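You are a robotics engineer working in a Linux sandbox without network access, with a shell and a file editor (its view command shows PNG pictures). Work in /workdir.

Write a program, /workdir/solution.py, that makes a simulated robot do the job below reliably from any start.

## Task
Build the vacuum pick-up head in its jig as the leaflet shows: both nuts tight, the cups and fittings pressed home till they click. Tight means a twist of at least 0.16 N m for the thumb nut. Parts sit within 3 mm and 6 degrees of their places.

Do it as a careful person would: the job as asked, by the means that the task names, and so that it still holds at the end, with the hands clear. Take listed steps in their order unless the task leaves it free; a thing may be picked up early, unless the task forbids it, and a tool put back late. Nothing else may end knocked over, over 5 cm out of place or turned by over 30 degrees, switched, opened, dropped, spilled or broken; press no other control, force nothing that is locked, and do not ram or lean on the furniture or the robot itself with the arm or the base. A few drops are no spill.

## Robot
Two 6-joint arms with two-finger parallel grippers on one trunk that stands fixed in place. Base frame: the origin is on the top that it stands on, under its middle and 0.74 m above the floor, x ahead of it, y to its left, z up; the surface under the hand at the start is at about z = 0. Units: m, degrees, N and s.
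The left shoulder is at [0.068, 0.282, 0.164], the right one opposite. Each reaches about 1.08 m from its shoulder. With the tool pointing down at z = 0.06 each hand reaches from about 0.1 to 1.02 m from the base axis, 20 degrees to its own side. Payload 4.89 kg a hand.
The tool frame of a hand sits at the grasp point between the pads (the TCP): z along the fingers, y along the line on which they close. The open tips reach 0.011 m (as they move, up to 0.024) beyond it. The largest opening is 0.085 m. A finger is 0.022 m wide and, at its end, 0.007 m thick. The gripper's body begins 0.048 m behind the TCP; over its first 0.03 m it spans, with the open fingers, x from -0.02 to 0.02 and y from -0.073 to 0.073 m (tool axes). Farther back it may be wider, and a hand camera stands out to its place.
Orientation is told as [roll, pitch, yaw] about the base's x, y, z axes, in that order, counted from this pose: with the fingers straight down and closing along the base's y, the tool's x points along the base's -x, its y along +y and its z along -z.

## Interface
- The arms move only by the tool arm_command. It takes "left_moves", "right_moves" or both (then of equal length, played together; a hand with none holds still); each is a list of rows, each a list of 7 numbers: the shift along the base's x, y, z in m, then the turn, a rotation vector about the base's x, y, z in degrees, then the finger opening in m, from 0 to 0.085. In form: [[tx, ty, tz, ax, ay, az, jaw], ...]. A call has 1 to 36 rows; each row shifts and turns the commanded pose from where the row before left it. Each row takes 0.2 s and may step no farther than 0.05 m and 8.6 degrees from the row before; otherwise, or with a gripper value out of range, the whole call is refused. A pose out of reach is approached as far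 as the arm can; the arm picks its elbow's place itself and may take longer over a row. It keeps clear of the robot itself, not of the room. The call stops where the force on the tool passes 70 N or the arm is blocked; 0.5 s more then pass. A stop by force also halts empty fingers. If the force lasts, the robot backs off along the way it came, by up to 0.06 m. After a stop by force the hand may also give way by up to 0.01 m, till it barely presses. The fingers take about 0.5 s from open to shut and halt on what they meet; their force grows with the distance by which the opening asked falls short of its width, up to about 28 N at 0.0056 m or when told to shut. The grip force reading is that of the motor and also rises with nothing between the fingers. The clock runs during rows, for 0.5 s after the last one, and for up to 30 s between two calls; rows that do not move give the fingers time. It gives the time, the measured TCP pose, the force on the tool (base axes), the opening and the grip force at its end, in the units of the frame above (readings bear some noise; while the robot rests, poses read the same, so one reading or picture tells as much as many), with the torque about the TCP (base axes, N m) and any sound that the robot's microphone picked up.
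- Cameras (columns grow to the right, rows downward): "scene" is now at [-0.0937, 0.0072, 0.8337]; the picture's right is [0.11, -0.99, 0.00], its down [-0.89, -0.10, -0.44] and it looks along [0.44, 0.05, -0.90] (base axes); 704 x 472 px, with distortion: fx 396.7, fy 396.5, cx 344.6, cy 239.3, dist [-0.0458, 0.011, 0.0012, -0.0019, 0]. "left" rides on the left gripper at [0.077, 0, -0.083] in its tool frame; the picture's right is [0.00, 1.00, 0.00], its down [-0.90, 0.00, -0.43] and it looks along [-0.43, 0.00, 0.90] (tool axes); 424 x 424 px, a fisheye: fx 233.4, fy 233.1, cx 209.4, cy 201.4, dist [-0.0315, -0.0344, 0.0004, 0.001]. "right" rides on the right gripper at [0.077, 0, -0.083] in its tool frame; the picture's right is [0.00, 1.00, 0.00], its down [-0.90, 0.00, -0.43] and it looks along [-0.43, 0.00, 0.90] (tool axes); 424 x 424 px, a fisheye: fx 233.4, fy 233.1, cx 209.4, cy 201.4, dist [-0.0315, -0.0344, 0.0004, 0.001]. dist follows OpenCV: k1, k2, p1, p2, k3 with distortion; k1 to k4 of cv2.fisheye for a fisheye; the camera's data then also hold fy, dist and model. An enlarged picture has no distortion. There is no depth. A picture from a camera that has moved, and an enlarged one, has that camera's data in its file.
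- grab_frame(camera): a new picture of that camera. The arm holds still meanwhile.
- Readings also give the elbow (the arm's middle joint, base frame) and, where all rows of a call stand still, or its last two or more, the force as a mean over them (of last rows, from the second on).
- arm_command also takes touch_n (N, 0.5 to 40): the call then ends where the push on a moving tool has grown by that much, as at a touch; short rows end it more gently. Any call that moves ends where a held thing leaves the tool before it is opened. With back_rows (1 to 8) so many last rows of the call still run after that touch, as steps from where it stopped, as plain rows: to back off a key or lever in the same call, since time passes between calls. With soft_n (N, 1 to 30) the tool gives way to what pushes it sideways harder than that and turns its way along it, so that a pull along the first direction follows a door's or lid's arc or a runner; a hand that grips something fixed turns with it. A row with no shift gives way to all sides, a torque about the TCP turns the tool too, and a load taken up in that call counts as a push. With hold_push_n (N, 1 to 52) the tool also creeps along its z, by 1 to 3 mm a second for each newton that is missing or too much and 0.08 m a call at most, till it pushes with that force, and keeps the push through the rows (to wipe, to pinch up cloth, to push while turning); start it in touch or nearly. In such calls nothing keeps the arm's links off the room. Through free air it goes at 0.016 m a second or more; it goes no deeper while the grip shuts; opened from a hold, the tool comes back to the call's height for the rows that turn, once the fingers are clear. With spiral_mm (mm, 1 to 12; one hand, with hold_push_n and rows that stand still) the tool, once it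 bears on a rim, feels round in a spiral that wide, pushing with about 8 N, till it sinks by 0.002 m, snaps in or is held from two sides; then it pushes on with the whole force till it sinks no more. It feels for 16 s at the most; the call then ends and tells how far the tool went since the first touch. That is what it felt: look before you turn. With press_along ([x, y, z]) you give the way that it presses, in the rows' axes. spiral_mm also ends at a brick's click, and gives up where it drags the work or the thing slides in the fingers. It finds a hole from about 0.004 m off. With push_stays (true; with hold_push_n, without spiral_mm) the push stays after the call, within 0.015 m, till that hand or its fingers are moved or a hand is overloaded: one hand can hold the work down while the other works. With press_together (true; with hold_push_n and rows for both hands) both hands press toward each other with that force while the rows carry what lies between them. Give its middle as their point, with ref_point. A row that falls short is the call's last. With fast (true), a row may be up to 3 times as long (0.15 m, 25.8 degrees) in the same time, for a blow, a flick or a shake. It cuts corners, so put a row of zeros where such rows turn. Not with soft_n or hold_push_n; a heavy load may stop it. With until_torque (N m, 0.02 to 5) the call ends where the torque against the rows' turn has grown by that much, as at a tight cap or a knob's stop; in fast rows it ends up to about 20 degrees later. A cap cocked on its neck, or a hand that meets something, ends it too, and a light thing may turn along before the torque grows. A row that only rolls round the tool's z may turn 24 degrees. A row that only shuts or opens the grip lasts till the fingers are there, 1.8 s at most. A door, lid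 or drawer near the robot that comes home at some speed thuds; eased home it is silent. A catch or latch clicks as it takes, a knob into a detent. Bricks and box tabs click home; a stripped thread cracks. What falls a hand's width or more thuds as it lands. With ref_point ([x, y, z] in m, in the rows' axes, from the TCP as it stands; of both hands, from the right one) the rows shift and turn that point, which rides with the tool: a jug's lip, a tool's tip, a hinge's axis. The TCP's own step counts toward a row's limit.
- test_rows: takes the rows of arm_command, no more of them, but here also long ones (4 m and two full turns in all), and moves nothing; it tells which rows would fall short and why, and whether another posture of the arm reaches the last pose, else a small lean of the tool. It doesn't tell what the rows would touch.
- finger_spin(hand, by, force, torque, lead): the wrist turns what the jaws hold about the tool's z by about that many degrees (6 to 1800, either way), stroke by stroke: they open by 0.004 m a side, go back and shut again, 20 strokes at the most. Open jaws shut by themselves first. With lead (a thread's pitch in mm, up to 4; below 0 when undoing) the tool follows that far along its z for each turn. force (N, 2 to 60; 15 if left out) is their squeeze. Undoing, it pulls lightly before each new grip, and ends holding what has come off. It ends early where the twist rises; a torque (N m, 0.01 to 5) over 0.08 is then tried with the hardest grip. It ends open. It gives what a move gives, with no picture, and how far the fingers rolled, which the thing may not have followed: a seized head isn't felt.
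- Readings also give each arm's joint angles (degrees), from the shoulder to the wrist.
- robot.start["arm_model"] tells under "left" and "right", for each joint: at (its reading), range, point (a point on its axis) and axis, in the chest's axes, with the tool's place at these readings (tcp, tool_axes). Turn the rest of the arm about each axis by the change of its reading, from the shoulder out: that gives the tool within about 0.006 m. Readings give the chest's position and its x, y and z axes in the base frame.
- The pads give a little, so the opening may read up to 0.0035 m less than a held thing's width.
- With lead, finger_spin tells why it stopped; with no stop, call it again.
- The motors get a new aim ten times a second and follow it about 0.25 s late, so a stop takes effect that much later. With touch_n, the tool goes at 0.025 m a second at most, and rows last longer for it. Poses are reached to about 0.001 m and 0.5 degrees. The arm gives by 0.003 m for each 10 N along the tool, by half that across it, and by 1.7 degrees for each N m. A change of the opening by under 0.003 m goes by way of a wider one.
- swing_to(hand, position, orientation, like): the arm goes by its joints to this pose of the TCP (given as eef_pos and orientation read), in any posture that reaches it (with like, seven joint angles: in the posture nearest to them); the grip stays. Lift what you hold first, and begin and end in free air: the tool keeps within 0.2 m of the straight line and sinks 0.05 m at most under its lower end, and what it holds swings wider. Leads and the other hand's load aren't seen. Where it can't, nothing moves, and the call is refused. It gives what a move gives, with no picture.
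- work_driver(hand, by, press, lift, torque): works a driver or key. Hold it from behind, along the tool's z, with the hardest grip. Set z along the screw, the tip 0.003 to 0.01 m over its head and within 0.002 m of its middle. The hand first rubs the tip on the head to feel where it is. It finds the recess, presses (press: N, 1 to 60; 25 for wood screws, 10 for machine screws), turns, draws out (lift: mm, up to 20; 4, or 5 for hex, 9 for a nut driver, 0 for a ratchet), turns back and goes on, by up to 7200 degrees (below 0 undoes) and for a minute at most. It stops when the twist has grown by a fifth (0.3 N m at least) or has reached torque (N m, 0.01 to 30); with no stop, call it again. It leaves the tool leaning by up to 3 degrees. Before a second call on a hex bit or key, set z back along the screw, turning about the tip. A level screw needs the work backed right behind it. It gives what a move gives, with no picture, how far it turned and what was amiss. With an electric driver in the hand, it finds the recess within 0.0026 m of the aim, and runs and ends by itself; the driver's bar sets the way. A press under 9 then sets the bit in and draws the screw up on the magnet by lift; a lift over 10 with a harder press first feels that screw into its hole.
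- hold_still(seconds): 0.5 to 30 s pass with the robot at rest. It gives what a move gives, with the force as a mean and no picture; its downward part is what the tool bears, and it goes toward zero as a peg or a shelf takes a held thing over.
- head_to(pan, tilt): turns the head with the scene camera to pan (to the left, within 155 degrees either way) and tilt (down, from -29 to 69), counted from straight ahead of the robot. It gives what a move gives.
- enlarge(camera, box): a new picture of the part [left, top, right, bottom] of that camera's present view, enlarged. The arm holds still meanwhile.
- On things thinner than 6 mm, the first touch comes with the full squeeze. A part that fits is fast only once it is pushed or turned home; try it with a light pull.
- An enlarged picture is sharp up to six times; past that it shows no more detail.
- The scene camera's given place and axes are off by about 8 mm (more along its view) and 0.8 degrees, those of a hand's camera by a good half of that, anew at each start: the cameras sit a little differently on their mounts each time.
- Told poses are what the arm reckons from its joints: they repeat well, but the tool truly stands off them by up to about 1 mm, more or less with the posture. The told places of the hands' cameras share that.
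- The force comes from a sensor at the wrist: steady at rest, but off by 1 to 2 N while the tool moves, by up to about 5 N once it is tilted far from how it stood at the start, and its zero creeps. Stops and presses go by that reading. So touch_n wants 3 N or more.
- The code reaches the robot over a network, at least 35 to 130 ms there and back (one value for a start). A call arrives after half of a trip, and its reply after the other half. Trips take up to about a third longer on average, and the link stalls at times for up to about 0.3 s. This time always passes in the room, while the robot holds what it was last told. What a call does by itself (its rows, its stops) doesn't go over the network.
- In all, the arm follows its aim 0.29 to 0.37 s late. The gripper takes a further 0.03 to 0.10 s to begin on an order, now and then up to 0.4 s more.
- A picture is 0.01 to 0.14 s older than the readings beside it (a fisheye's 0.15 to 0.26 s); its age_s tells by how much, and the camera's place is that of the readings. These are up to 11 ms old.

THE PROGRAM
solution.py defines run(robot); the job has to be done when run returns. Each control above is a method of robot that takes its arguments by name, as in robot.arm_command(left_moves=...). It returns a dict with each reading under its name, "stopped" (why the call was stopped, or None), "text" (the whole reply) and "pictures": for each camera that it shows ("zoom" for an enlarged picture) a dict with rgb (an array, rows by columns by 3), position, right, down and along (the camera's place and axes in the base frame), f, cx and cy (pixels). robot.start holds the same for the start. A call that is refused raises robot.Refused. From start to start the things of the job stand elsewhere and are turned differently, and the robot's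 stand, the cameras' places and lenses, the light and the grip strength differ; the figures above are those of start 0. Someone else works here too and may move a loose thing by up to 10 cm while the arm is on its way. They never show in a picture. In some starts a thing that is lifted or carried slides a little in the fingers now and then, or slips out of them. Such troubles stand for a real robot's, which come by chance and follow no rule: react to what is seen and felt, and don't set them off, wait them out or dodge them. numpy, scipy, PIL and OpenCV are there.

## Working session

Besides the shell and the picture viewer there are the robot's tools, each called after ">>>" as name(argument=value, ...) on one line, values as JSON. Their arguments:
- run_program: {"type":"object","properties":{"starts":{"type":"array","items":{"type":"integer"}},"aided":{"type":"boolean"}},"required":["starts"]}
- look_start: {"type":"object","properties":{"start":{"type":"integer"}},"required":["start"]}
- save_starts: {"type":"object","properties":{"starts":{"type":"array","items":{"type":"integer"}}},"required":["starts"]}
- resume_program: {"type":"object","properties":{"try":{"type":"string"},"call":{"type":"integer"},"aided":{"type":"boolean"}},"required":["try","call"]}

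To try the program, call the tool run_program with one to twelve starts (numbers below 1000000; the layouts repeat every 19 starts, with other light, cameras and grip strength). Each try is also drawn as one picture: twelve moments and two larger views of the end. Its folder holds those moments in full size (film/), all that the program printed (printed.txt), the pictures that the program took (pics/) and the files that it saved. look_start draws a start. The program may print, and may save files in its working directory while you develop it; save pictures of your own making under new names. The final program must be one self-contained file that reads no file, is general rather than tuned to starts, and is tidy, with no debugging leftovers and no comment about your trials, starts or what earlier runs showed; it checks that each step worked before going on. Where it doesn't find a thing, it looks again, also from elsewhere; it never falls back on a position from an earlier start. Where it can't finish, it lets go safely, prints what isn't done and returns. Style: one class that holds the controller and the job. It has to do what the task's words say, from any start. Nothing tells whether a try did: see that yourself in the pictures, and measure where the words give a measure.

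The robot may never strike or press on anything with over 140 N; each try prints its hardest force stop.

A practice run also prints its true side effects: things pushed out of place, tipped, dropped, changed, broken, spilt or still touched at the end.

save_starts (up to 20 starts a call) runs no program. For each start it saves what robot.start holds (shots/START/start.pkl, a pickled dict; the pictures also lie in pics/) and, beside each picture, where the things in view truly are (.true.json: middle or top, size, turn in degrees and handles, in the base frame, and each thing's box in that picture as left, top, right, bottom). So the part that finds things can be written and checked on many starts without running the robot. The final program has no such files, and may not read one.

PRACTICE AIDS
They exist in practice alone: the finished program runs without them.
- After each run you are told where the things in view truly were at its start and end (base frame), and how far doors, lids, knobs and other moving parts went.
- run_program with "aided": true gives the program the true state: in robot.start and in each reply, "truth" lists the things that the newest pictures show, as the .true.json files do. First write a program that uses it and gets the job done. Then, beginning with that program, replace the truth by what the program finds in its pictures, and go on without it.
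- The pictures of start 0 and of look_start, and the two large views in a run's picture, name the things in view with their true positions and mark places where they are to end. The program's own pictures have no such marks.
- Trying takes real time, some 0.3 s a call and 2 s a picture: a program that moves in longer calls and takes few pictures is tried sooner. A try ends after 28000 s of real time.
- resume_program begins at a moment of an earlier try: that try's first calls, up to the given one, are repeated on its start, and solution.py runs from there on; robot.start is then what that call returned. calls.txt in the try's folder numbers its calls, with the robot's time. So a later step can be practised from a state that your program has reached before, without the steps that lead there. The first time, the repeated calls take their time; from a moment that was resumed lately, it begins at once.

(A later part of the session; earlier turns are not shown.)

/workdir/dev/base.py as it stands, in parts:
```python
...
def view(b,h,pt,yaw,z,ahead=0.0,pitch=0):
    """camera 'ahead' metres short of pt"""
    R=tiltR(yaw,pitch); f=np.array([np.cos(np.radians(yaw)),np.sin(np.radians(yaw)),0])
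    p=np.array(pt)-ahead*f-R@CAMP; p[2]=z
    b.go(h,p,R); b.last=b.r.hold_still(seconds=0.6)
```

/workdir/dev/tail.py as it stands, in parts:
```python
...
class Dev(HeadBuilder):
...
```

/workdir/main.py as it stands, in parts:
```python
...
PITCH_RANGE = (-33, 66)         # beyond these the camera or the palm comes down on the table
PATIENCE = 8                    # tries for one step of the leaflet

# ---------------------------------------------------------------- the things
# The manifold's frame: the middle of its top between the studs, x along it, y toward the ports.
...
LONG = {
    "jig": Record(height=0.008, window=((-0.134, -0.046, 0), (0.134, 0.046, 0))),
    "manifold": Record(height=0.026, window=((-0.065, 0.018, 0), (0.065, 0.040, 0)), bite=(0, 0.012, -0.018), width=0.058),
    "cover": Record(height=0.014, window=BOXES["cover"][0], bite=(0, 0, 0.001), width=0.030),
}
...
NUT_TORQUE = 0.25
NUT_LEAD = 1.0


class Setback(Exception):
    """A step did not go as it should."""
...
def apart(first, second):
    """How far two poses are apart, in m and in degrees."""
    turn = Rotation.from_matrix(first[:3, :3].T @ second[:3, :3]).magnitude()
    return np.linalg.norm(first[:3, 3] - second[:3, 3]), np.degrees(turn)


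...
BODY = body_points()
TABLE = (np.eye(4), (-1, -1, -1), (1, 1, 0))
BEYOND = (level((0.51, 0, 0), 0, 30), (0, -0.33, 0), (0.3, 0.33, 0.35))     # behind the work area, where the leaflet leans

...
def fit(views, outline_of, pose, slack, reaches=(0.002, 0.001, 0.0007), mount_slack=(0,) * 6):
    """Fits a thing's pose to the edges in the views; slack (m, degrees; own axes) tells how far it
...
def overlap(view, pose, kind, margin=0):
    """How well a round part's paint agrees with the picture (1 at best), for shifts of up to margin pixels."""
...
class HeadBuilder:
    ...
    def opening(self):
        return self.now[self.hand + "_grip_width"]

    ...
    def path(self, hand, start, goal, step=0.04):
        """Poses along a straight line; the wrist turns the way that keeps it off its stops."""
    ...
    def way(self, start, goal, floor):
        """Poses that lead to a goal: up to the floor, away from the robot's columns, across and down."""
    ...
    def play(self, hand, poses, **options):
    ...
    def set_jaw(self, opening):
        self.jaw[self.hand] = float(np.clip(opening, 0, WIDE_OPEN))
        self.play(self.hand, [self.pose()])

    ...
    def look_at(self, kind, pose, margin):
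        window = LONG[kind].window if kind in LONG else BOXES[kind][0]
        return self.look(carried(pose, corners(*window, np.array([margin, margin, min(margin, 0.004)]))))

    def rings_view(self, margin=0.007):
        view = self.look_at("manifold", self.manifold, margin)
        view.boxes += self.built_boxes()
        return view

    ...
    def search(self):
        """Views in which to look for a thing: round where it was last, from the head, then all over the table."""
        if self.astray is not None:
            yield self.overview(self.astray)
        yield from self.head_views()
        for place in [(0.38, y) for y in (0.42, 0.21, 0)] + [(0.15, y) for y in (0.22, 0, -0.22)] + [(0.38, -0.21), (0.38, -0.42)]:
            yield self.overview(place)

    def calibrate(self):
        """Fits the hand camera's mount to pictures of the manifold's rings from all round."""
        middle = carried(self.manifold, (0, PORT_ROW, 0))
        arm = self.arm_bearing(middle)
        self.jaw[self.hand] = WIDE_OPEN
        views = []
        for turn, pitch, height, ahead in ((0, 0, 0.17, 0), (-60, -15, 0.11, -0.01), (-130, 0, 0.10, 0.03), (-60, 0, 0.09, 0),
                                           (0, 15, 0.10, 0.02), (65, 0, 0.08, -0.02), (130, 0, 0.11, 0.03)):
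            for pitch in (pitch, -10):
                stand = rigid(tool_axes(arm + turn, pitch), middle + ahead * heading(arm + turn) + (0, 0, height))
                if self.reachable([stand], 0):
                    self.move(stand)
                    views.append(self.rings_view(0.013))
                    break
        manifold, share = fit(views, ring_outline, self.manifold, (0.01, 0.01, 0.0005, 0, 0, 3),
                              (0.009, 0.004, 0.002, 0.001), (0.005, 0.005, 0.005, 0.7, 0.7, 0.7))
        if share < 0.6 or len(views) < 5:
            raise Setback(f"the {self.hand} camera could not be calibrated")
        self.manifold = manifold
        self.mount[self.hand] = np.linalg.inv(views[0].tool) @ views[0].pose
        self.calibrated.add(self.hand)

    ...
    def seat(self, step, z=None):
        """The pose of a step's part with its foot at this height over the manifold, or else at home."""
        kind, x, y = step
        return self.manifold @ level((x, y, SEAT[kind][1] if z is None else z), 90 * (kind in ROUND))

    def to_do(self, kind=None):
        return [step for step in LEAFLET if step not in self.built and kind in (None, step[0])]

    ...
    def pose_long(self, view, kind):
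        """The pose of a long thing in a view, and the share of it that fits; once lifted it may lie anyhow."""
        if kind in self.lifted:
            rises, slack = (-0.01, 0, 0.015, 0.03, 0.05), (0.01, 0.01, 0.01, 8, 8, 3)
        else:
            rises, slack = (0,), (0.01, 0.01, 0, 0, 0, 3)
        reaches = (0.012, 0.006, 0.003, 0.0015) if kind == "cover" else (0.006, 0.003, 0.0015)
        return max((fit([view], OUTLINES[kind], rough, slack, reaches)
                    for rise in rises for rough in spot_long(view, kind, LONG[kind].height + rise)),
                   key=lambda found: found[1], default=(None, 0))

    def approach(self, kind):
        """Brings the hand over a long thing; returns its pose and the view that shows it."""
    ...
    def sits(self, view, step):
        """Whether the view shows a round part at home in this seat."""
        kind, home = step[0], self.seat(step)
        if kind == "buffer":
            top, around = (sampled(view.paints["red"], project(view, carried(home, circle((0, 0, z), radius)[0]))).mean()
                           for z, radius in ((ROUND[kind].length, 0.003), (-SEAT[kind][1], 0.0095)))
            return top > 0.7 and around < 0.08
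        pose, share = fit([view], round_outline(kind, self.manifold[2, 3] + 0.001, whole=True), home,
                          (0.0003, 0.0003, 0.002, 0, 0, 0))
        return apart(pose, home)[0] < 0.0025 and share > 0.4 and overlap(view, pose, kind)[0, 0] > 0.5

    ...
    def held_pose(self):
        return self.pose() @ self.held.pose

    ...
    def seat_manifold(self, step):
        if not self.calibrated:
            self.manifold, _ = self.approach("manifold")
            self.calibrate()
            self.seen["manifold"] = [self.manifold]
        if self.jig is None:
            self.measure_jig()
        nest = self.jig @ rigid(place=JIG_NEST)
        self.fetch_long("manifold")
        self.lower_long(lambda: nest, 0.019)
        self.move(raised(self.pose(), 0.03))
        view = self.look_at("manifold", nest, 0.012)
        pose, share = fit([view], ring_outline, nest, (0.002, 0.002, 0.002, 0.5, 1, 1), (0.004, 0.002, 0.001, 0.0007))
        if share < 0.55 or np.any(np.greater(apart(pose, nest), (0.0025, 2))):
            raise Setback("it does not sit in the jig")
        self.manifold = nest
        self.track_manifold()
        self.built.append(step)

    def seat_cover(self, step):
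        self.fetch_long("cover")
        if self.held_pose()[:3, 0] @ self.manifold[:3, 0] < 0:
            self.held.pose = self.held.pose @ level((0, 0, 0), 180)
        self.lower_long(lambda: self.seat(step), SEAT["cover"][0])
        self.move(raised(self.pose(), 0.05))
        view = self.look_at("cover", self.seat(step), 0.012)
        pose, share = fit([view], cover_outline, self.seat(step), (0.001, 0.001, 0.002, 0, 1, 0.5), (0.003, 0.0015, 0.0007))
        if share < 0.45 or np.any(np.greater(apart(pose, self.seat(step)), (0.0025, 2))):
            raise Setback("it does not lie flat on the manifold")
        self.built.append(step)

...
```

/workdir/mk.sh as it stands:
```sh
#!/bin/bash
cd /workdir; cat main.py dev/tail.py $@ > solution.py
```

```bash
cd /workdir && python3 - <<'EOF'
import re
s=open('main.py').read()
def rep(a,b,n=1):
    global s
    assert s.count(a)==n,(a,s.count(a))
    s=s.replace(a,b)
rep("""views.append(self.rings_view(0.013))""","""views.append(self.rings_view(0.022))""")
rep("""                              (0.009, 0.004, 0.002, 0.001), (0.005, 0.005, 0.005, 0.7, 0.7, 0.7))""",
    """                              (0.025, 0.015, 0.008, 0.004, 0.002, 0.001), (0.005, 0.005, 0.005, 0.7, 0.7, 0.7))""")
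rep("""            rises, slack = (0,), (0.01, 0.01, 0, 0, 0, 3)""",
    """            rises, slack = (0,), (0.01, 0.01, 0 if view.camera in self.calibrated else 0.005, 0, 0, 3)""")
rep("""            self.manifold, _ = self.approach("manifold")
            self.calibrate()""","""            self.manifold, _ = self.approach("manifold")
            self.manifold[2, 3] = LONG["manifold"].height
            self.calibrate()""")
rep("""        view = self.look_at("cover", self.seat(step), 0.012)
        pose, share = fit([view], cover_outline, self.seat(step), (0.001, 0.001, 0.002, 0, 1, 0.5), (0.003, 0.0015, 0.0007))
        if share < 0.45 or np.any(np.greater(apart(pose, self.seat(step)), (0.0025, 2))):""",
"""        view = self.look_at("cover", self.seat(step), 0.012)
        view.rgb -= view.rgb.mean(-1, keepdims=True)    # by colour alone, or the manifold's edge is taken for the cover's
        pose, share = fit([view], cover_outline, self.seat(step), (0.0005, 0.0005, 0.002, 0, 1, 0.5), (0.003, 0.0015, 0.0007))
        if share < 0.6 or np.any(np.greater(apart(pose, self.seat(step)), (0.0035, 2.5))):""")
rep("""        return apart(pose, home)[0] < 0.0025 and share > 0.4 and overlap(view, pose, kind)[0, 0] > 0.5""",
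    """        return -0.004 < pose[2, 3] - home[2, 3] < 0.0025 and share > 0.4 and overlap(view, pose, kind)[0, 0] > 0.5""")
rep("""TABLE = (np.eye(4), (-1, -1, -1), (1, 1, 0))\n""","")
rep("""        for place in [(0.38, y) for y in (0.42, 0.21, 0)] + [(0.15, y) for y in (0.22, 0, -0.22)] + [(0.38, -0.21), (0.38, -0.42)]:
""","""        for place in SWEEP:
""")
rep("""NUT_LEAD = 1.0
""","""NUT_LEAD = 1.0
""")
rep("""PATIENCE = 8                    # tries for one step of the leaflet
""","""PATIENCE = 8                    # tries for one step of the leaflet
SWEEP = ((0.38, 0.42), (0.38, 0.21), (0.38, 0), (0.15, 0.22), (0.15, 0), (0.15, -0.22), (0.38, -0.21), (0.38, -0.42))
""")
open('main.py','w').write(s)
EOF
cat > dev/x5.py <<'EOF'


# ---- practice only: lets things fall on purpose to exercise the recovery
import os, re
START = int(re.search(r'start(\d+)', os.getcwd()).group(1))
RNG = np.random.default_rng(START + 1000)
DROP = {'manifold': 0.3, 'buffer': 0.3, 'stem': 0.4, 'cover': 0.3, 'nut': 0.5, 'fitting': 0.5, 'sensor': 0.6, 'silencer': 0.6, 'cup': 0.4}
_tried = set()
_go = Dev.go
def go(self, goal, floor, step=0.04):
    todo = self.to_do()
    if self.held and todo and todo[0] not in _tried:
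        _tried.add(todo[0])
        if RNG.random() < DROP[self.held.kind]:
            poses = [self.pose()]
            for g in self.way(self.pose(), goal, floor): poses += self.path(self.hand, poses[-1], g, step)
            self.play(self.hand, poses[1:1 + max(1, int(len(poses) * RNG.random()))])
            self.astray, kind, self.held = self.held_pose()[:3, 3], self.held.kind, None
            self.set_jaw(self.opening() + 0.012); self.set_jaw(0)
            raise Setback(f"DROPPED at {np.round(self.astray * 1e3)}")
    _go(self, goal, floor, step)
Dev.go = go
EOF
./mk.sh dev/x5.py
```

```text
(no output)
```

>>> run_program(starts=[7,14,16,17,18,15], aided=true)

```text
start 7: the program ran to its end; ended at 1423 s after 697 calls; force stops 0; side effects: none; picture: runs/015_start7/film.png
truly, at the start (base frame, m): vacuum manifold middle [0.43, 0.239, 0.021], turned -89.0 degrees; cover plate middle [0.462, -0.146, 0.017], turned -90.0 degrees; stem buffer middle [0.109, 0.235, 0.018], turned -92.0 degrees; cup stem middle [0.161, 0.233, 0.028], turned -92.0 degrees; stem buffer middle [0.108, 0.189, 0.018], turned -92.0 degrees; cup stem middle [0.16, 0.187, 0.028], turned -92.0 degrees; stem buffer middle [0.106, 0.143, 0.018], turned -92.0 degrees; cup stem middle [0.158, 0.141, 0.028], turned -92.0 degrees; suction cup middle [0.215, -0.168, 0.022], turned -107.0 degrees; suction cup middle [0.202, -0.212, 0.022], turned -107.0 degrees; suction cup middle [0.189, -0.256, 0.022], turned -107.0 degrees; suction cup middle [0.176, -0.3, 0.022], turned -107.0 degrees; air fitting middle [0.239, -0.271, 0.021], turned -107.0 degrees; air fitting middle [0.265, -0.183, 0.021], turned -107.0 degrees; vacuum sensor middle [0.226, -0.315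, 0.027], turned -107.0 degrees; exhaust silencer middle [0.252, -0.227, 0.027], turned -107.0 degrees
truly, at the end (base frame, m): vacuum manifold middle [0.237, 0.035, 0.029], turned -90.0 degrees; cover plate middle [0.225, 0.036, 0.037], turned -90.0 degrees; suction cup middle [0.215, -0.168, 0.022], turned -107.0 degrees; suction cup middle [0.202, -0.212, 0.022], turned -107.0 degrees; suction cup middle [0.189, -0.256, 0.022], turned -107.0 degrees; suction cup middle [0.176, -0.3, 0.022], turned -107.0 degrees; vacuum sensor middle [0.359, -0.139, 0.021], turned -58.0 degrees; exhaust silencer middle [0.252, -0.227, 0.027], turned -107.0 degrees; thumb nut middle [0.225, 0.135, 0.047], turned -136.0 degrees; thumb nut middle [0.225, -0.065, 0.047], turned -131.0 degrees; plate rest middle [0.462, -0.146, 0.007], turned -90.0 degrees; fitting board middle [0.22, -0.241, 0.007], turned -107.0 degrees; leaflet middle [0.627, 0.037, 0.133], turned -91.0 degrees
#50 manifold: DROPPED at [252.  64.  86.]
#102 buffer: DROPPED at [188. 114.  59.]
#181 stem: DROPPED at [173. 169.  60.]
#223 stem: DROPPED at [227.  54.  75.]
#251 stem: the right hand did not get to its goal (out of reach)
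#282 stem: the right hand did not get to its goal (out of reach)
#309 stem: the right hand did not get to its goal (out of reach)
#367 stem: the right hand did not get to its goal (out of reach)
#411 stem: the right hand did not get to its goal (out of reach)
#626 fitting: DROPPED at [254.  30.  75.]
#664 sensor: DROPPED at [ 243. -102.   75.]
#690 sensor: the left hand did not get to its goal (out of reach)
#691 sensor: the left hand did not get to its goal (out of reach)
#692 sensor: the left hand did not get to its goal (out of reach)
#693 sensor: the left hand did not get to its goal (out of reach)
#694 sensor: the left hand did not get to its goal (out of reach)
#695 sensor: the left hand did not get to its goal (out of reach)
#696 sensor: the left hand did not get to its goal (out of reach)
#697 Not in place: 1 sensor, 1 silencer, 4 cup.

start 14: the program ran to its end; ended at 1307 s after 534 calls; force stops 0; side effects: none; picture: runs/015_start14/film.png
truly, at the start (base frame, m): vacuum manifold middle [0.415, 0.318, 0.021], turned -114.0 degrees; cover plate middle [0.364, -0.258, 0.017], turned -100.0 degrees; stem buffer middle [0.244, 0.363, 0.018], turned -105.0 degrees; cup stem middle [0.294, 0.349, 0.028], turned -105.0 degrees; stem buffer middle [0.232, 0.318, 0.018], turned -105.0 degrees; cup stem middle [0.283, 0.305, 0.028], turned -105.0 degrees; stem buffer middle [0.221, 0.274, 0.018], turned -105.0 degrees; cup stem middle [0.271, 0.26, 0.028], turned -105.0 degrees; stem buffer middle [0.209, 0.229, 0.018], turned -105.0 degrees; cup stem middle [0.259, 0.216, 0.028], turned -105.0 degrees; suction cup middle [0.15, -0.164, 0.022], turned -116.0 degrees; suction cup middle [0.129, -0.206, 0.022], turned -116.0 degrees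; suction cup middle [0.109, -0.247, 0.022], turned -116.0 degrees; suction cup middle [0.089, -0.288, 0.022], turned -116.0 degrees; air fitting middle [0.156, -0.27, 0.021], turned -116.0 degrees; air fitting middle [0.196, -0.187, 0.021], turned -116.0 degrees
truly, at the end (base frame, m): vacuum manifold middle [0.237, 0.035, 0.029], turned -90.0 degrees; cover plate middle [0.225, 0.035, 0.037], turned -90.0 degrees; stem buffer middle [0.224, -0.025, 0.02], turned -101.0 degrees; cup stem middle [0.225, -0.025, 0.046], turned -105.0 degrees; stem buffer middle [0.225, 0.015, 0.02], turned -102.0 degrees; cup stem middle [0.225, 0.055, 0.046], turned -101.0 degrees; stem buffer middle [0.225, 0.055, 0.02], turned -100.0 degrees; cup stem middle [0.225, 0.015, 0.046], turned -105.0 degrees; stem buffer middle [0.225, 0.095, 0.02], turned -102.0 degrees; cup stem middle [0.225, 0.095, 0.046], turned -73.0 degrees; suction cup middle [0.15, -0.164, 0.022], turned -116.0 degrees; suction cup middle [0.129, -0.205, 0.022], turned -116.0 degrees; suction cup middle [0.109, -0.247, 0.022], turned -116.0 degrees; suction cup middle [0.088, -0.288, 0.022], turned -116.0 degrees; air fitting middle [0.216, -0.046, 0.055], turned 146.0 degrees; vacuum sensor middle [0.135, -0.311, 0.027], turned -116.0 degrees
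#140 stem: DROPPED at [226.  95.  60.]
#279 nut: DROPPED at [321.   8.  75.]
#442 fitting: DROPPED at [225. -67.  76.]
#455 fitting: the right hand did not get to its goal (out of reach)
#468 fitting: the right hand did not get to its goal (out of reach)
#481 fitting: the right hand did not get to its goal (out of reach)
#494 fitting: the right hand did not get to its goal (out of reach)
#507 fitting: the right hand did not get to its goal (out of reach)
#520 fitting: the right hand did not get to its goal (out of reach)
#533 fitting: the right hand did not get to its goal (out of reach)
#534 Not in place: 1 fitting, 1 sensor, 1 silencer, 4 cup.

start 16: the program ran to its end; ended at 470 s after 306 calls; force stops 0; side effects: none; picture: runs/015_start16/film.png
truly, at the start (base frame, m): vacuum manifold middle [0.433, 0.255, 0.021], turned -65.0 degrees; cover plate middle [0.418, -0.183, 0.017], turned -82.0 degrees; stem buffer middle [0.199, 0.374, 0.018], turned -71.0 degrees; cup stem middle [0.248, 0.39, 0.028], turned -71.0 degrees; stem buffer middle [0.214, 0.33, 0.018], turned -71.0 degrees; cup stem middle [0.263, 0.347, 0.028], turned -71.0 degrees; stem buffer middle [0.229, 0.287, 0.018], turned -71.0 degrees; cup stem middle [0.278, 0.303, 0.028], turned -71.0 degrees; stem buffer middle [0.244, 0.243, 0.018], turned -71.0 degrees; cup stem middle [0.293, 0.26, 0.028], turned -71.0 degrees; suction cup middle [0.187, -0.203, 0.022], turned -97.0 degrees; suction cup middle [0.181, -0.249, 0.022], turned -97.0 degrees; suction cup middle [0.175, -0.294, 0.022], turned -97.0 degrees; suction cup middle [0.169, -0.34, 0.022], turned -97.0 degrees; air fitting middle [0.226, -0.301, 0.021], turned -97.0 degrees; air fitting middle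 [0.238, -0.21, 0.021], turned -97.0 degrees
truly, at the end (base frame, m): vacuum manifold middle [0.237, 0.035, 0.029], turned -90.0 degrees; cover plate middle [0.225, 0.035, 0.037], turned -90.0 degrees; stem buffer middle [0.225, -0.024, 0.02], turned 124.0 degrees; cup stem middle [0.225, 0.055, 0.046], turned -75.0 degrees; stem buffer middle [0.225, 0.015, 0.02], turned 136.0 degrees; cup stem middle [0.225, -0.024, 0.046], turned -75.0 degrees; stem buffer middle [0.225, 0.095, 0.02], turned -81.0 degrees; cup stem middle [0.225, 0.015, 0.046], turned -75.0 degrees; stem buffer middle [0.225, 0.055, 0.02], turned -81.0 degrees; cup stem middle [0.225, 0.095, 0.046], turned -76.0 degrees; suction cup middle [0.187, -0.203, 0.022], turned -97.0 degrees; suction cup middle [0.181, -0.249, 0.022], turned -97.0 degrees; suction cup middle [0.175, -0.294, 0.022], turned -97.0 degrees; suction cup middle [0.169, -0.34, 0.022], turned -97.0 degrees; air fitting middle [0.226, -0.301, 0.021], turned -97.0 degrees; air fitting middle [0.238, -0.21, 0.021], turned -97.0 degrees
#50 manifold: DROPPED at [344. 164.  86.]
#272 nut: DROPPED at [246. 128.  75.]
#299 nut: the right hand did not get to its goal (out of reach)
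#300 nut: the right hand did not get to its goal (out of reach)
#301 nut: the right hand did not get to its goal (out of reach)
#302 nut: the right hand did not get to its goal (out of reach)
#303 nut: the right hand did not get to its goal (out of reach)
#304 nut: the right hand did not get to its goal (out of reach)
#305 nut: the right hand did not get to its goal (out of reach)
#306 Not in place: 2 nut, 2 fitting, 1 sensor, 1 silencer, 4 cup.

start 17: the program ran to its end; ended at 1570 s after 828 calls; force stops 0; side effects: none; picture: runs/015_start17/film.png
truly, at the start (base frame, m): vacuum manifold middle [0.381, 0.306, 0.021], turned -96.0 degrees; cover plate middle [0.371, -0.188, 0.017], turned -83.0 degrees; stem buffer middle [0.176, 0.394, 0.018], turned -69.0 degrees; cup stem middle [0.224, 0.412, 0.028], turned -69.0 degrees; stem buffer middle [0.192, 0.351, 0.018], turned -69.0 degrees; cup stem middle [0.241, 0.369, 0.028], turned -69.0 degrees; stem buffer middle [0.209, 0.308, 0.018], turned -69.0 degrees; cup stem middle [0.257, 0.326, 0.028], turned -69.0 degrees; stem buffer middle [0.225, 0.265, 0.018], turned -69.0 degrees; cup stem middle [0.274, 0.283, 0.028], turned -69.0 degrees; suction cup middle [0.204, -0.137, 0.022], turned -124.0 degrees; suction cup middle [0.178, -0.175, 0.022], turned -124.0 degrees; suction cup middle [0.152, -0.213, 0.022], turned -124.0 degrees; suction cup middle [0.127, -0.251, 0.022], turned -124.0 degrees; air fitting middle [0.195, -0.242, 0.021], turned -124.0 degrees; air fitting middle [0.247, -0.166, 0.021], turned -124.0 degrees
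truly, at the end (base frame, m): vacuum manifold middle [0.237, 0.035, 0.029], turned -90.0 degrees; cover plate middle [0.225, 0.035, 0.037], turned -90.0 degrees; stem buffer middle [0.225, -0.025, 0.02], turned 104.0 degrees; cup stem middle [0.225, -0.025, 0.046], turned -144.0 degrees; stem buffer middle [0.225, 0.015, 0.02], turned 135.0 degrees; cup stem middle [0.225, 0.015, 0.046], turned -73.0 degrees; stem buffer middle [0.225, 0.055, 0.02], turned -101.0 degrees; cup stem middle [0.225, 0.056, 0.046], turned -76.0 degrees; stem buffer middle [0.225, 0.095, 0.02], turned -80.0 degrees; cup stem middle [0.225, 0.095, 0.046], turned -76.0 degrees; suction cup middle [0.225, -0.025, 0.068], turned -120.0 degrees; suction cup middle [0.225, 0.095, 0.068], turned 123.0 degrees; suction cup middle [0.225, 0.056, 0.068], turned -120.0 degrees; suction cup middle [0.225, 0.015, 0.068], turned -9.0 degrees; air fitting middle [0.254, 0.053, 0.041], turned -136.0 degrees; air fitting middle [0.254, 0.089, 0.041], turned -147.0 degrees
#91 buffer: it slipped out of the fingers
#162 buffer: DROPPED at [240. 254.  61.]
#266 buffer: the right hand did not get to its goal (out of reach)
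#267 buffer: the right hand did not get to its goal (out of reach)
#269 buffer: the right hand did not get to its goal (out of reach)
#343 stem: DROPPED at [239. 337.  75.]
#383 stem: DROPPED at [226.  -6.  76.]
#446 nut: DROPPED at [224. 134.  75.]
#558 fitting: DROPPED at [ 194. -241.   75.]
#597 sensor: DROPPED at [249.  -2.  76.]
#636 silencer: DROPPED at [ 221. -204.   79.]
#674 cup: DROPPED at [203. -27.  81.]
#695 cup: it slipped out of the fingers
#723 cup: the left hand did not get to its goal (out of reach)
#724 cup: the left hand did not get to its goal (out of reach)
#725 cup: the left hand did not get to its goal (out of reach)
#726 cup: the left hand did not get to its goal (out of reach)
#727 cup: the left hand did not get to its goal (out of reach)
#783 cup: DROPPED at [ 126. -250.   92.]
#828 The pick-up head is built.

start 18: the program ran to its end; ended at 1697 s after 830 calls; force stops 0; side effects: none; picture: runs/015_start18/film.png
truly, at the start (base frame, m): vacuum manifold middle [0.39, 0.328, 0.021], turned -97.0 degrees; cover plate middle [0.396, -0.228, 0.017], turned -67.0 degrees; stem buffer middle [0.19, 0.386, 0.018], turned -82.0 degrees; cup stem middle [0.241, 0.393, 0.028], turned -82.0 degrees; stem buffer middle [0.196, 0.34, 0.018], turned -82.0 degrees; cup stem middle [0.248, 0.348, 0.028], turned -82.0 degrees; stem buffer middle [0.203, 0.295, 0.018], turned -82.0 degrees; cup stem middle [0.254, 0.302, 0.028], turned -82.0 degrees; stem buffer middle [0.209, 0.249, 0.018], turned -82.0 degrees; cup stem middle [0.261, 0.257, 0.028], turned -82.0 degrees; suction cup middle [0.168, -0.159, 0.022], turned -113.0 degrees; suction cup middle [0.15, -0.201, 0.022], turned -113.0 degrees; suction cup middle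 [0.133, -0.244, 0.022], turned -113.0 degrees; suction cup middle [0.115, -0.286, 0.022], turned -113.0 degrees; air fitting middle [0.181, -0.264, 0.021], turned -113.0 degrees; air fitting middle [0.216, -0.179, 0.021], turned -113.0 degrees
truly, at the end (base frame, m): vacuum manifold middle [0.237, 0.035, 0.029], turned -90.0 degrees; cover plate middle [0.225, 0.034, 0.037], turned -90.0 degrees; stem buffer middle [0.225, -0.026, 0.02], turned 123.0 degrees; cup stem middle [0.225, -0.026, 0.046], turned 102.0 degrees; stem buffer middle [0.225, 0.055, 0.02], turned 162.0 degrees; cup stem middle [0.225, 0.014, 0.046], turned -78.0 degrees; stem buffer middle [0.225, 0.014, 0.02], turned 173.0 degrees; cup stem middle [0.226, 0.094, 0.046], turned -76.0 degrees; stem buffer middle [0.226, 0.095, 0.02], turned -81.0 degrees; cup stem middle [0.225, 0.054, 0.046], turned 172.0 degrees; suction cup middle [0.226, 0.094, 0.068], turned -120.0 degrees; suction cup middle [0.225, 0.014, 0.068], turned -114.0 degrees; suction cup middle [0.225, 0.054, 0.068], turned -73.0 degrees; suction cup middle [0.225, -0.026, 0.068], turned -98.0 degrees; air fitting middle [0.254, 0.089, 0.041], turned -170.0 degrees; air fitting middle [0.254, 0.053, 0.041], turned -138.0 degrees
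#166 stem: DROPPED at [237. 121.  76.]
#187 stem: it slipped out of the fingers
#334 nut: DROPPED at [254.  -3.  75.]
#410 fitting: DROPPED at [ 205. -146.   75.]
#430 fitting: it slipped out of the fingers
#494 fitting: DROPPED at [ 215. -179.   75.]
#551 silencer: DROPPED at [241. -63.  78.]
#630 cup: DROPPED at [ 168. -131.   91.]
#692 cup: DROPPED at [201. -50.  91.]
#708 cup: the fingers did not close on it
#802 cup: DROPPED at [ 148. -207.   91.]
#830 The pick-up head is built.

start 15: the program ran to its end; ended at 1225 s after 575 calls; force stops 0; side effects: none; picture: runs/015_start15/film.png
truly, at the start (base frame, m): vacuum manifold middle [0.408, 0.326, 0.021], turned -67.0 degrees; cover plate middle [0.372, -0.218, 0.017], turned -104.0 degrees; cup stem middle [0.151, 0.301, 0.028], turned -94.0 degrees; cup stem middle [0.148, 0.255, 0.028], turned -94.0 degrees; stem buffer middle [0.092, 0.213, 0.018], turned -94.0 degrees; cup stem middle [0.144, 0.209, 0.028], turned -94.0 degrees; stem buffer middle [0.089, 0.167, 0.018], turned -94.0 degrees; cup stem middle [0.141, 0.163, 0.028], turned -94.0 degrees; suction cup middle [0.22, -0.141, 0.022], turned -96.0 degrees; suction cup middle [0.215, -0.186, 0.022], turned -96.0 degrees; suction cup middle [0.211, -0.232, 0.022], turned -96.0 degrees; suction cup middle [0.206, -0.278, 0.022], turned -96.0 degrees; air fitting middle [0.262, -0.237, 0.021], turned -96.0 degrees; air fitting middle [0.272, -0.146, 0.021], turned -96.0 degrees; vacuum sensor middle [0.258, -0.283, 0.027], turned -96.0 degrees; exhaust silencer middle [0.267, -0.192, 0.027], turned -96.0 degrees
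truly, at the end (base frame, m): vacuum manifold middle [0.237, 0.035, 0.029], turned -90.0 degrees; cover plate middle [0.224, 0.035, 0.037], turned -90.0 degrees; cup stem middle [0.225, -0.025, 0.046], turned 137.0 degrees; cup stem middle [0.224, 0.015, 0.046], turned -101.0 degrees; suction cup middle [0.22, -0.141, 0.022], turned -96.0 degrees; suction cup middle [0.215, -0.186, 0.022], turned -96.0 degrees; suction cup middle [0.211, -0.232, 0.022], turned -96.0 degrees; suction cup middle [0.206, -0.278, 0.022], turned -96.0 degrees; air fitting middle [0.254, 0.052, 0.042], turned -89.0 degrees; vacuum sensor middle [0.258, -0.283, 0.027], turned -96.0 degrees; exhaust silencer middle [0.267, -0.192, 0.027], turned -96.0 degrees; thumb nut middle [0.225, 0.135, 0.047], turned -137.0 degrees; thumb nut middle [0.225, -0.065, 0.047], turned -113.0 degrees; stem board middle [0.119, 0.233, 0.007], turned -94.0 degrees
#108 buffer: DROPPED at [ 96. 259.  59.]
#173 buffer: the right hand did not get to its goal (out of reach)
#213 buffer: DROPPED at [128. 148.  60.]
#273 stem: DROPPED at [155. 144.  76.]
#313 stem: DROPPED at [153. 238.  76.]
#483 fitting: DROPPED at [253.  53.  75.]
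#496 fitting: the right hand did not get to its goal (out of reach)
#509 fitting: the right hand did not get to its goal (out of reach)
#522 fitting: the right hand did not get to its goal (out of reach)
#535 fitting: the right hand did not get to its goal (out of reach)
#548 fitting: the right hand did not get to its goal (out of reach)
#561 fitting: the right hand did not get to its goal (out of reach)
#574 fitting: the right hand did not get to its goal (out of reach)
#575 Not in place: 1 fitting, 1 sensor, 1 silencer, 4 cup.
```

```bash
cd /workdir; for r in 7 14 16 17 15; do echo "=========== $r"; grep -B5 "PRINT.*did not get" runs/015_start$r/log.txt | cut -c1-330 | awk 'BEGIN{RS="--\n"} NR<=2{print}' | head -14; done
```

```text
=========== 7
#250 t416.9 arm_ r n6 j18  -> [360.6, 164.9, 66.6] [0.4, 64.5, 90.0] F[0.5, -0.3, -2.0] M[-0.18, 0.05, -0.07] w17.2 g0.1 
== hunt stem
== overview
#251 t418.2 arm_ r n23 j85  -> [359.9, 163.7, 147.3] [0.2, 64.4, 89.9] F[0.7, -0.3, -2.1] M[-0.2, 0.06, -0.1] w84.8 g0.0  right hand out of reach, approached as far as the arm can: row 3 (row 3: joint 3 at its end (1 is at the shoulder); short by 0.02 m and 0.0 degrees)
KEYS {'right hand out of reach, approached as far as the arm can': 'row 3 (row 3: joint 3 at its end (1 is at the shoulder); short by 0.02 m and 0.0 degrees)'}
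PRINT stem: the right hand did not get to its goal (out of reach)

#280 t476.6 arm_ r n6 j18  -> [361.7, 162.4, 61.9] [0.4, 60.7, 89.9] F[0.4, -0.5, -2.6] M[-0.24, 0.04, -0.05] w17.7 g0.1 
#281 t478.0 arm_ r n3 j18  -> [361.6, 163.7, 65.9] [0.4, 61.3, 89.9] F[1.2, -0.4, -2.1] M[-0.18, 0.09, -0.15] w17.7 g0.1 
== hunt stem
== overview
#282 t479.5 arm_ r n22 j85  -> [361.6, 163.3, 181.7] [0.4, 61.1, 90.0] F[0.9, -0.2, -2.4] M[-0.23, 0.09, -0.12] w85.3 g0.1  right hand out of reach, approached as far as the arm can: row 4 (row 4: joint 3 at its end (1 is at the shoulder); short by 0.019 m and 0.0 degrees)
PRINT stem: the right hand did not get to its goal (out of reach)

=========== 14
== overview (0.38, 0.42)
#453 t1095.4 arm_ r n34 j37  -> [480.0, -285.8, 399.7] [-0.1, 0.2, 0.3] F[-0.2, -0.1, -0.2] M[0.04, -0.04, 0.01] w36.9 g0.1 
#454 t1098.4 arm_ r n11 j37  -> [310.6, -34.9, 220.2] [0.2, -0.2, 39.7] F[-0.5, -0.1, -0.3] M[0.05, -0.09, 0.01] w36.9 g0.0 
#455 t1103.8 arm_ r n18 j85  -> [374.8, 392.4, 219.8] [0.1, 0.0, 59.5] F[-0.5, 0.0, -0.1] M[0.02, -0.08, 0.01] w85.3 g0.0  right hand out of reach, approached as far as the arm can: row 14 (row 14: joint 3 at its end (1 is at the shoulder); short by 0.028 m and 1.0 degrees)
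KEYS {'right hand out of reach, approached as far as the arm can': 'row 14 (row 14: joint 3 at its end (1 is at the shoulder); short by 0.028 m and 1.0 degrees)'}
PRINT fitting: the right hand did not get to its goal (out of reach)

#460 t1120.7 arm_ r n34 j85  -> [-393.7, -670.2, 451.4] [-0.2, -0.1, -165.7] F[-0.3, 0.0, 0.0] M[0.03, -0.06, 0.0] w85.3 g0.0 
== overview (0.38, 0.42)
#466 t1130.2 arm_ r n34 j85  -> [479.8, -285.4, 400.4] [0.2, 0.0, -0.3] F[0.0, -0.4, -0.2] M[0.08, -0.02, 0.01] w85.3 g0.1 
#467 t1133.3 arm_ r n11 j85  -> [310.4, -34.6, 219.8] [-0.1, -0.1, 40.2] F[-0.6, -0.3, 0.3] M[0.08, -0.08, 0.01] w85.3 g0.1 
#468 t1137.1 arm_ r n18 j85  -> [376.2, 392.7, 219.3] [0.1, -0.3, 59.3] F[0.1, -0.3, 0.2] M[0.07, 0.0, 0.0] w85.3 g0.0  right hand out of reach, approached as far as the arm can: row 14 (row 14: joint 3 at its end (1 is at the shoulder); short by 0.027 m and 1.0 degrees)
PRINT fitting: the right hand did not get to its goal (out of reach)

=========== 16
#298 t462.0 arm_ r n6 j30  -> [367.8, 160.2, 66.9] [0.6, 59.9, 70.3] F[1.1, -1.6, -1.2] M[-0.05, 0.21, -0.2] w30.4 g0.0 
== hunt nut
== overview
#299 t463.1 arm_ r n20 j85  -> [367.1, 158.4, 121.9] [0.5, 59.5, 70.2] F[1.5, -1.8, -1.9] M[-0.12, 0.28, -0.26] w85.2 g0.0  right hand out of reach, approached as far as the arm can: row 2 (row 2: joint 3 at its end (1 is at the shoulder); short by 0.012 m and 0.0 degrees)
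KEYS {'right hand out of reach, approached as far as the arm can': 'row 2 (row 2: joint 3 at its end (1 is at the shoulder); short by 0.012 m and 0.0 degrees)'}
PRINT nut: the right hand did not get to its goal (out of reach)
== get_clear
== seat_round ('nut', -0.1, 0)
== hunt nut
== overview
#300 t464.1 arm_ r n18 j85  -> [366.5, 156.8, 131.1] [0.5, 59.5, 70.3] F[1.1, -1.5, -1.0] M[-0.03, 0.21, -0.21] w85.2 g0.1  right hand out of reach, approached as far as the arm can: row 1 (row 1: joint 3 at its end (1 is at the shoulder); short by 0.03 m and 0.0 degrees)
PRINT nut: the right hand did not get to its goal (out of reach)
== get_clear
== seat_round ('nut', -0.1, 0)
=========== 17
#265 t399.9 arm_ r n6 j24  -> [367.6, 159.9, 66.7] [0.3, 61.9, 70.0] F[0.0, 2.5, -1.0] M[-0.27, 0.01, 0.14] w23.5 g0.1 
== hunt buffer
== overview
#266 t401.4 arm_ r n20 j85  -> [367.3, 158.2, 88.5] [-0.2, 61.5, 69.5] F[-0.6, 2.8, -0.4] M[-0.24, -0.06, 0.22] w85.1 g0.1  right hand out of reach, approached as far as the arm can: row 1 (row 1: joint 3 at its end (1 is at the shoulder); short by 0.012 m and 0.0 degrees)
KEYS {'right hand out of reach, approached as far as the arm can': 'row 1 (row 1: joint 3 at its end (1 is at the shoulder); short by 0.012 m and 0.0 degrees)'}
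PRINT buffer: the right hand did not get to its goal (out of reach)
== get_clear
#267 t402.5 arm_ r n4 j85  -> [366.0, 156.4, 106.2] [-0.2, 61.3, 69.6] F[-1.2, 2.7, -1.3] M[-0.34, -0.07, 0.29] w85.1 g0.1  right hand out of reach, approached as far as the arm can: row 2 (row 2: joint 3 at its end (1 is at the shoulder); short by 0.019 m and 0.0 degrees)
PRINT buffer: the right hand did not get to its goal (out of reach)
== get_clear
#268 t403.4 arm_ r n3 j85  -> [365.9, 155.0, 117.1] [-0.3, 61.1, 69.5] F[-0.8, 2.8, -0.4] M[-0.25, -0.08, 0.24] w85.1 g0.1  right hand out of reach, approached as far as the arm can: row 1 (row 1: joint 3 at its end (1 is at the shoulder); short by 0.009 m and 0.0 degrees)
#269 t404.2 arm_ r n3 j85  -> [364.7, 155.1, 120.2] [-0.3, 61.1, 69.5] F[-1.1, 2.3, -0.8] M[-0.25, -0.07, 0.25] w85.1 g0.0  right hand out of reach, approached as far as the arm can: row 1 (row 1: joint 3 at its end (1 is at the shoulder); short by 0.005 m and 0.0 degrees)
PRINT buffer: the right hand did not get to its goal (out of reach)

=========== 15
#172 t213.0 arm_ r n6 j24  -> [380.5, 157.7, 67.2] [-0.4, 60.7, 87.7] F[-0.5, 1.5, -0.8] M[-0.05, -0.01, 0.17] w23.5 g0.0 
== hunt buffer
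== overview
#173 t214.5 arm_ r n22 j85  -> [379.9, 156.5, 178.7] [-0.3, 60.6, 87.8] F[-0.5, 1.5, -0.5] M[-0.05, -0.01, 0.17] w85.3 g0.1  right hand out of reach, approached as far as the arm can: row 4 (row 4: joint 3 at its end (1 is at the shoulder); short by 0.021 m and 0.0 degrees)
KEYS {'right hand out of reach, approached as far as the arm can': 'row 4 (row 4: joint 3 at its end (1 is at the shoulder); short by 0.021 m and 0.0 degrees)'}
PRINT buffer: the right hand did not get to its goal (out of reach)

#488 t1015.9 arm_ l n34 j85  -> [-393.2, 670.5, 448.2] [0.1, -0.3, 166.1] F[-0.7, -0.1, 0.2] M[0.05, -0.11, 0.02] w85.3 g0.0 
== overview (0.38, 0.42)
#494 t1024.6 arm_ r n34 j39  -> [479.5, -285.3, 400.0] [-0.1, -0.1, 0.1] F[0.5, -0.7, -0.2] M[0.13, 0.05, 0.04] w38.4 g0.1 
#495 t1028.4 arm_ r n11 j39  -> [312.1, -33.6, 219.7] [0.0, 0.0, 39.6] F[-0.1, -0.1, -0.2] M[0.06, -0.03, 0.03] w38.4 g0.1 
#496 t1032.5 arm_ r n18 j85  -> [375.8, 392.5, 219.0] [0.1, -0.2, 59.4] F[-0.7, -0.4, -0.4] M[0.08, -0.09, 0.02] w85.3 g0.2  right hand out of reach, approached as far as the arm can: row 14 (row 14: joint 3 at its end (1 is at the shoulder); short by 0.027 m and 1.0 degrees)
PRINT fitting: the right hand did not get to its goal (out of reach)
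```

```bash
cd /workdir && for f in runs/01[2345]_start*/log.txt; do grep -H -B4 "left the tool" $f | cut -c6-200 | grep -E "#[0-9]+ t" | tail -n +1 | awk '{print}' ; done | cut -c1-210 | sed 's/log.txt//' | awk '/left the tool/{print prev2; print prev; print; print ""} {prev2=prev; prev=$0}' | cut -c1-150 | head -70; grep -h "slipped" -B2 runs/015_start1[78]/log.txt | cut -c1-260
```

```text
012_start7/-#38 t76.0 arm_ r n1 j0  -> [430.0, 239.4, 27.5] [-0.4, -0.1, 91.1] F[0.1, 0.4, -0.4] M[-0.22, -0.06, 0.05] w58.0 g39.4 
012_start7/-#39 t77.8 arm_ r n5 j0  -> [429.7, 239.5, 39.4] [-0.4, 0.1, 91.1] F[0.0, 0.2, -4.9] M[-0.02, -0.02, -0.01] w58.0 g39.8 
012_start7/:#40 t79.7 arm_ r n4 j0  -> [429.6, 239.4, 87.1] [-0.2, -0.1, 91.1] F[0.0, -0.1, -0.2] M[0.02, 0.0, -0.01] w0.0 g25.4 stopped in row 4 (rig

015_start17/-#89 t138.5 arm_ r n5 j0  -> [208.1, 307.0, 53.8] [0.1, -0.1, 139.8] F[0.7, -0.3, 0.0] M[0.03, 0.07, -0.02] w14.1 g43.8 
015_start17/-#90 t139.8 arm_ r n3 j0  -> [208.1, 306.6, 91.6] [0.2, -0.1, 139.8] F[-0.1, 0.1, -0.1] M[-0.01, -0.03, -0.03] w14.1 g43.6 
015_start17/:#91 t142.9 arm_ r n24 j0  -> [217.0, 177.2, 92.1] [0.0, -0.3, 67.8] F[0.1, 0.1, 0.5] M[0.0, 0.0, -0.02] w0.0 g35.3 stopped in row 13 (rig

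#91 t142.9 arm_ r n24 j0  -> [217.0, 177.2, 92.1] [0.0, -0.3, 67.8] F[0.1, 0.1, 0.5] M[0.0, 0.0, -0.02] w0.0 g35.3 stopped in row 13 (right hand): the held thing left the tool; the commanded pose is now the measured one
KEYS {'stopped in row 13 (right hand)': 'the held thing left the tool; the commanded pose is now the measured one'}
PRINT buffer: it slipped out of the fingers
--
#695 t1375.3 arm_ l n36 j0  -> [328.3, -170.1, 139.5] [0.1, -4.6, -58.8] F[-0.2, -2.0, -1.4] M[0.28, -0.04, 0.0] w0.0 g32.2 stopped in row 32 (left hand): the held thing left the tool; the commanded pose is now the measured one heard: thud
KEYS {'stopped in row 32 (left hand)': 'the held thing left the tool; the commanded pose is now the measured one'}
PRINT cup: it slipped out of the fingers
--
#186 t295.7 arm_ r n3 j0  -> [301.0, 164.9, 42.7] [0.2, -0.4, 29.3] F[0.1, -0.3, -0.5] M[0.05, 0.01, -0.01] w5.7 g24.6 
#187 t297.2 arm_ r n4 j0  -> [302.0, 163.8, 109.5] [0.1, 0.2, 29.3] F[-0.4, 0.2, -0.1] M[-0.02, -0.05, -0.01] w0.0 g19.5 
PRINT stem: it slipped out of the fingers
--
#430 t1026.1 arm_ l n28 j0  -> [370.0, -79.9, 46.8] [0.2, 61.9, -64.2] F[-2.9, -1.5, -0.5] M[0.09, -0.14, -0.37] w0.0 g21.9 stopped in row 28 (left hand): the held thing left the tool; the commanded pose is now the measured one
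KEYS {'stopped in row 28 (left hand)': 'the held thing left the tool; the commanded pose is now the measured one'}
PRINT fitting: it slipped out of the fingers
```

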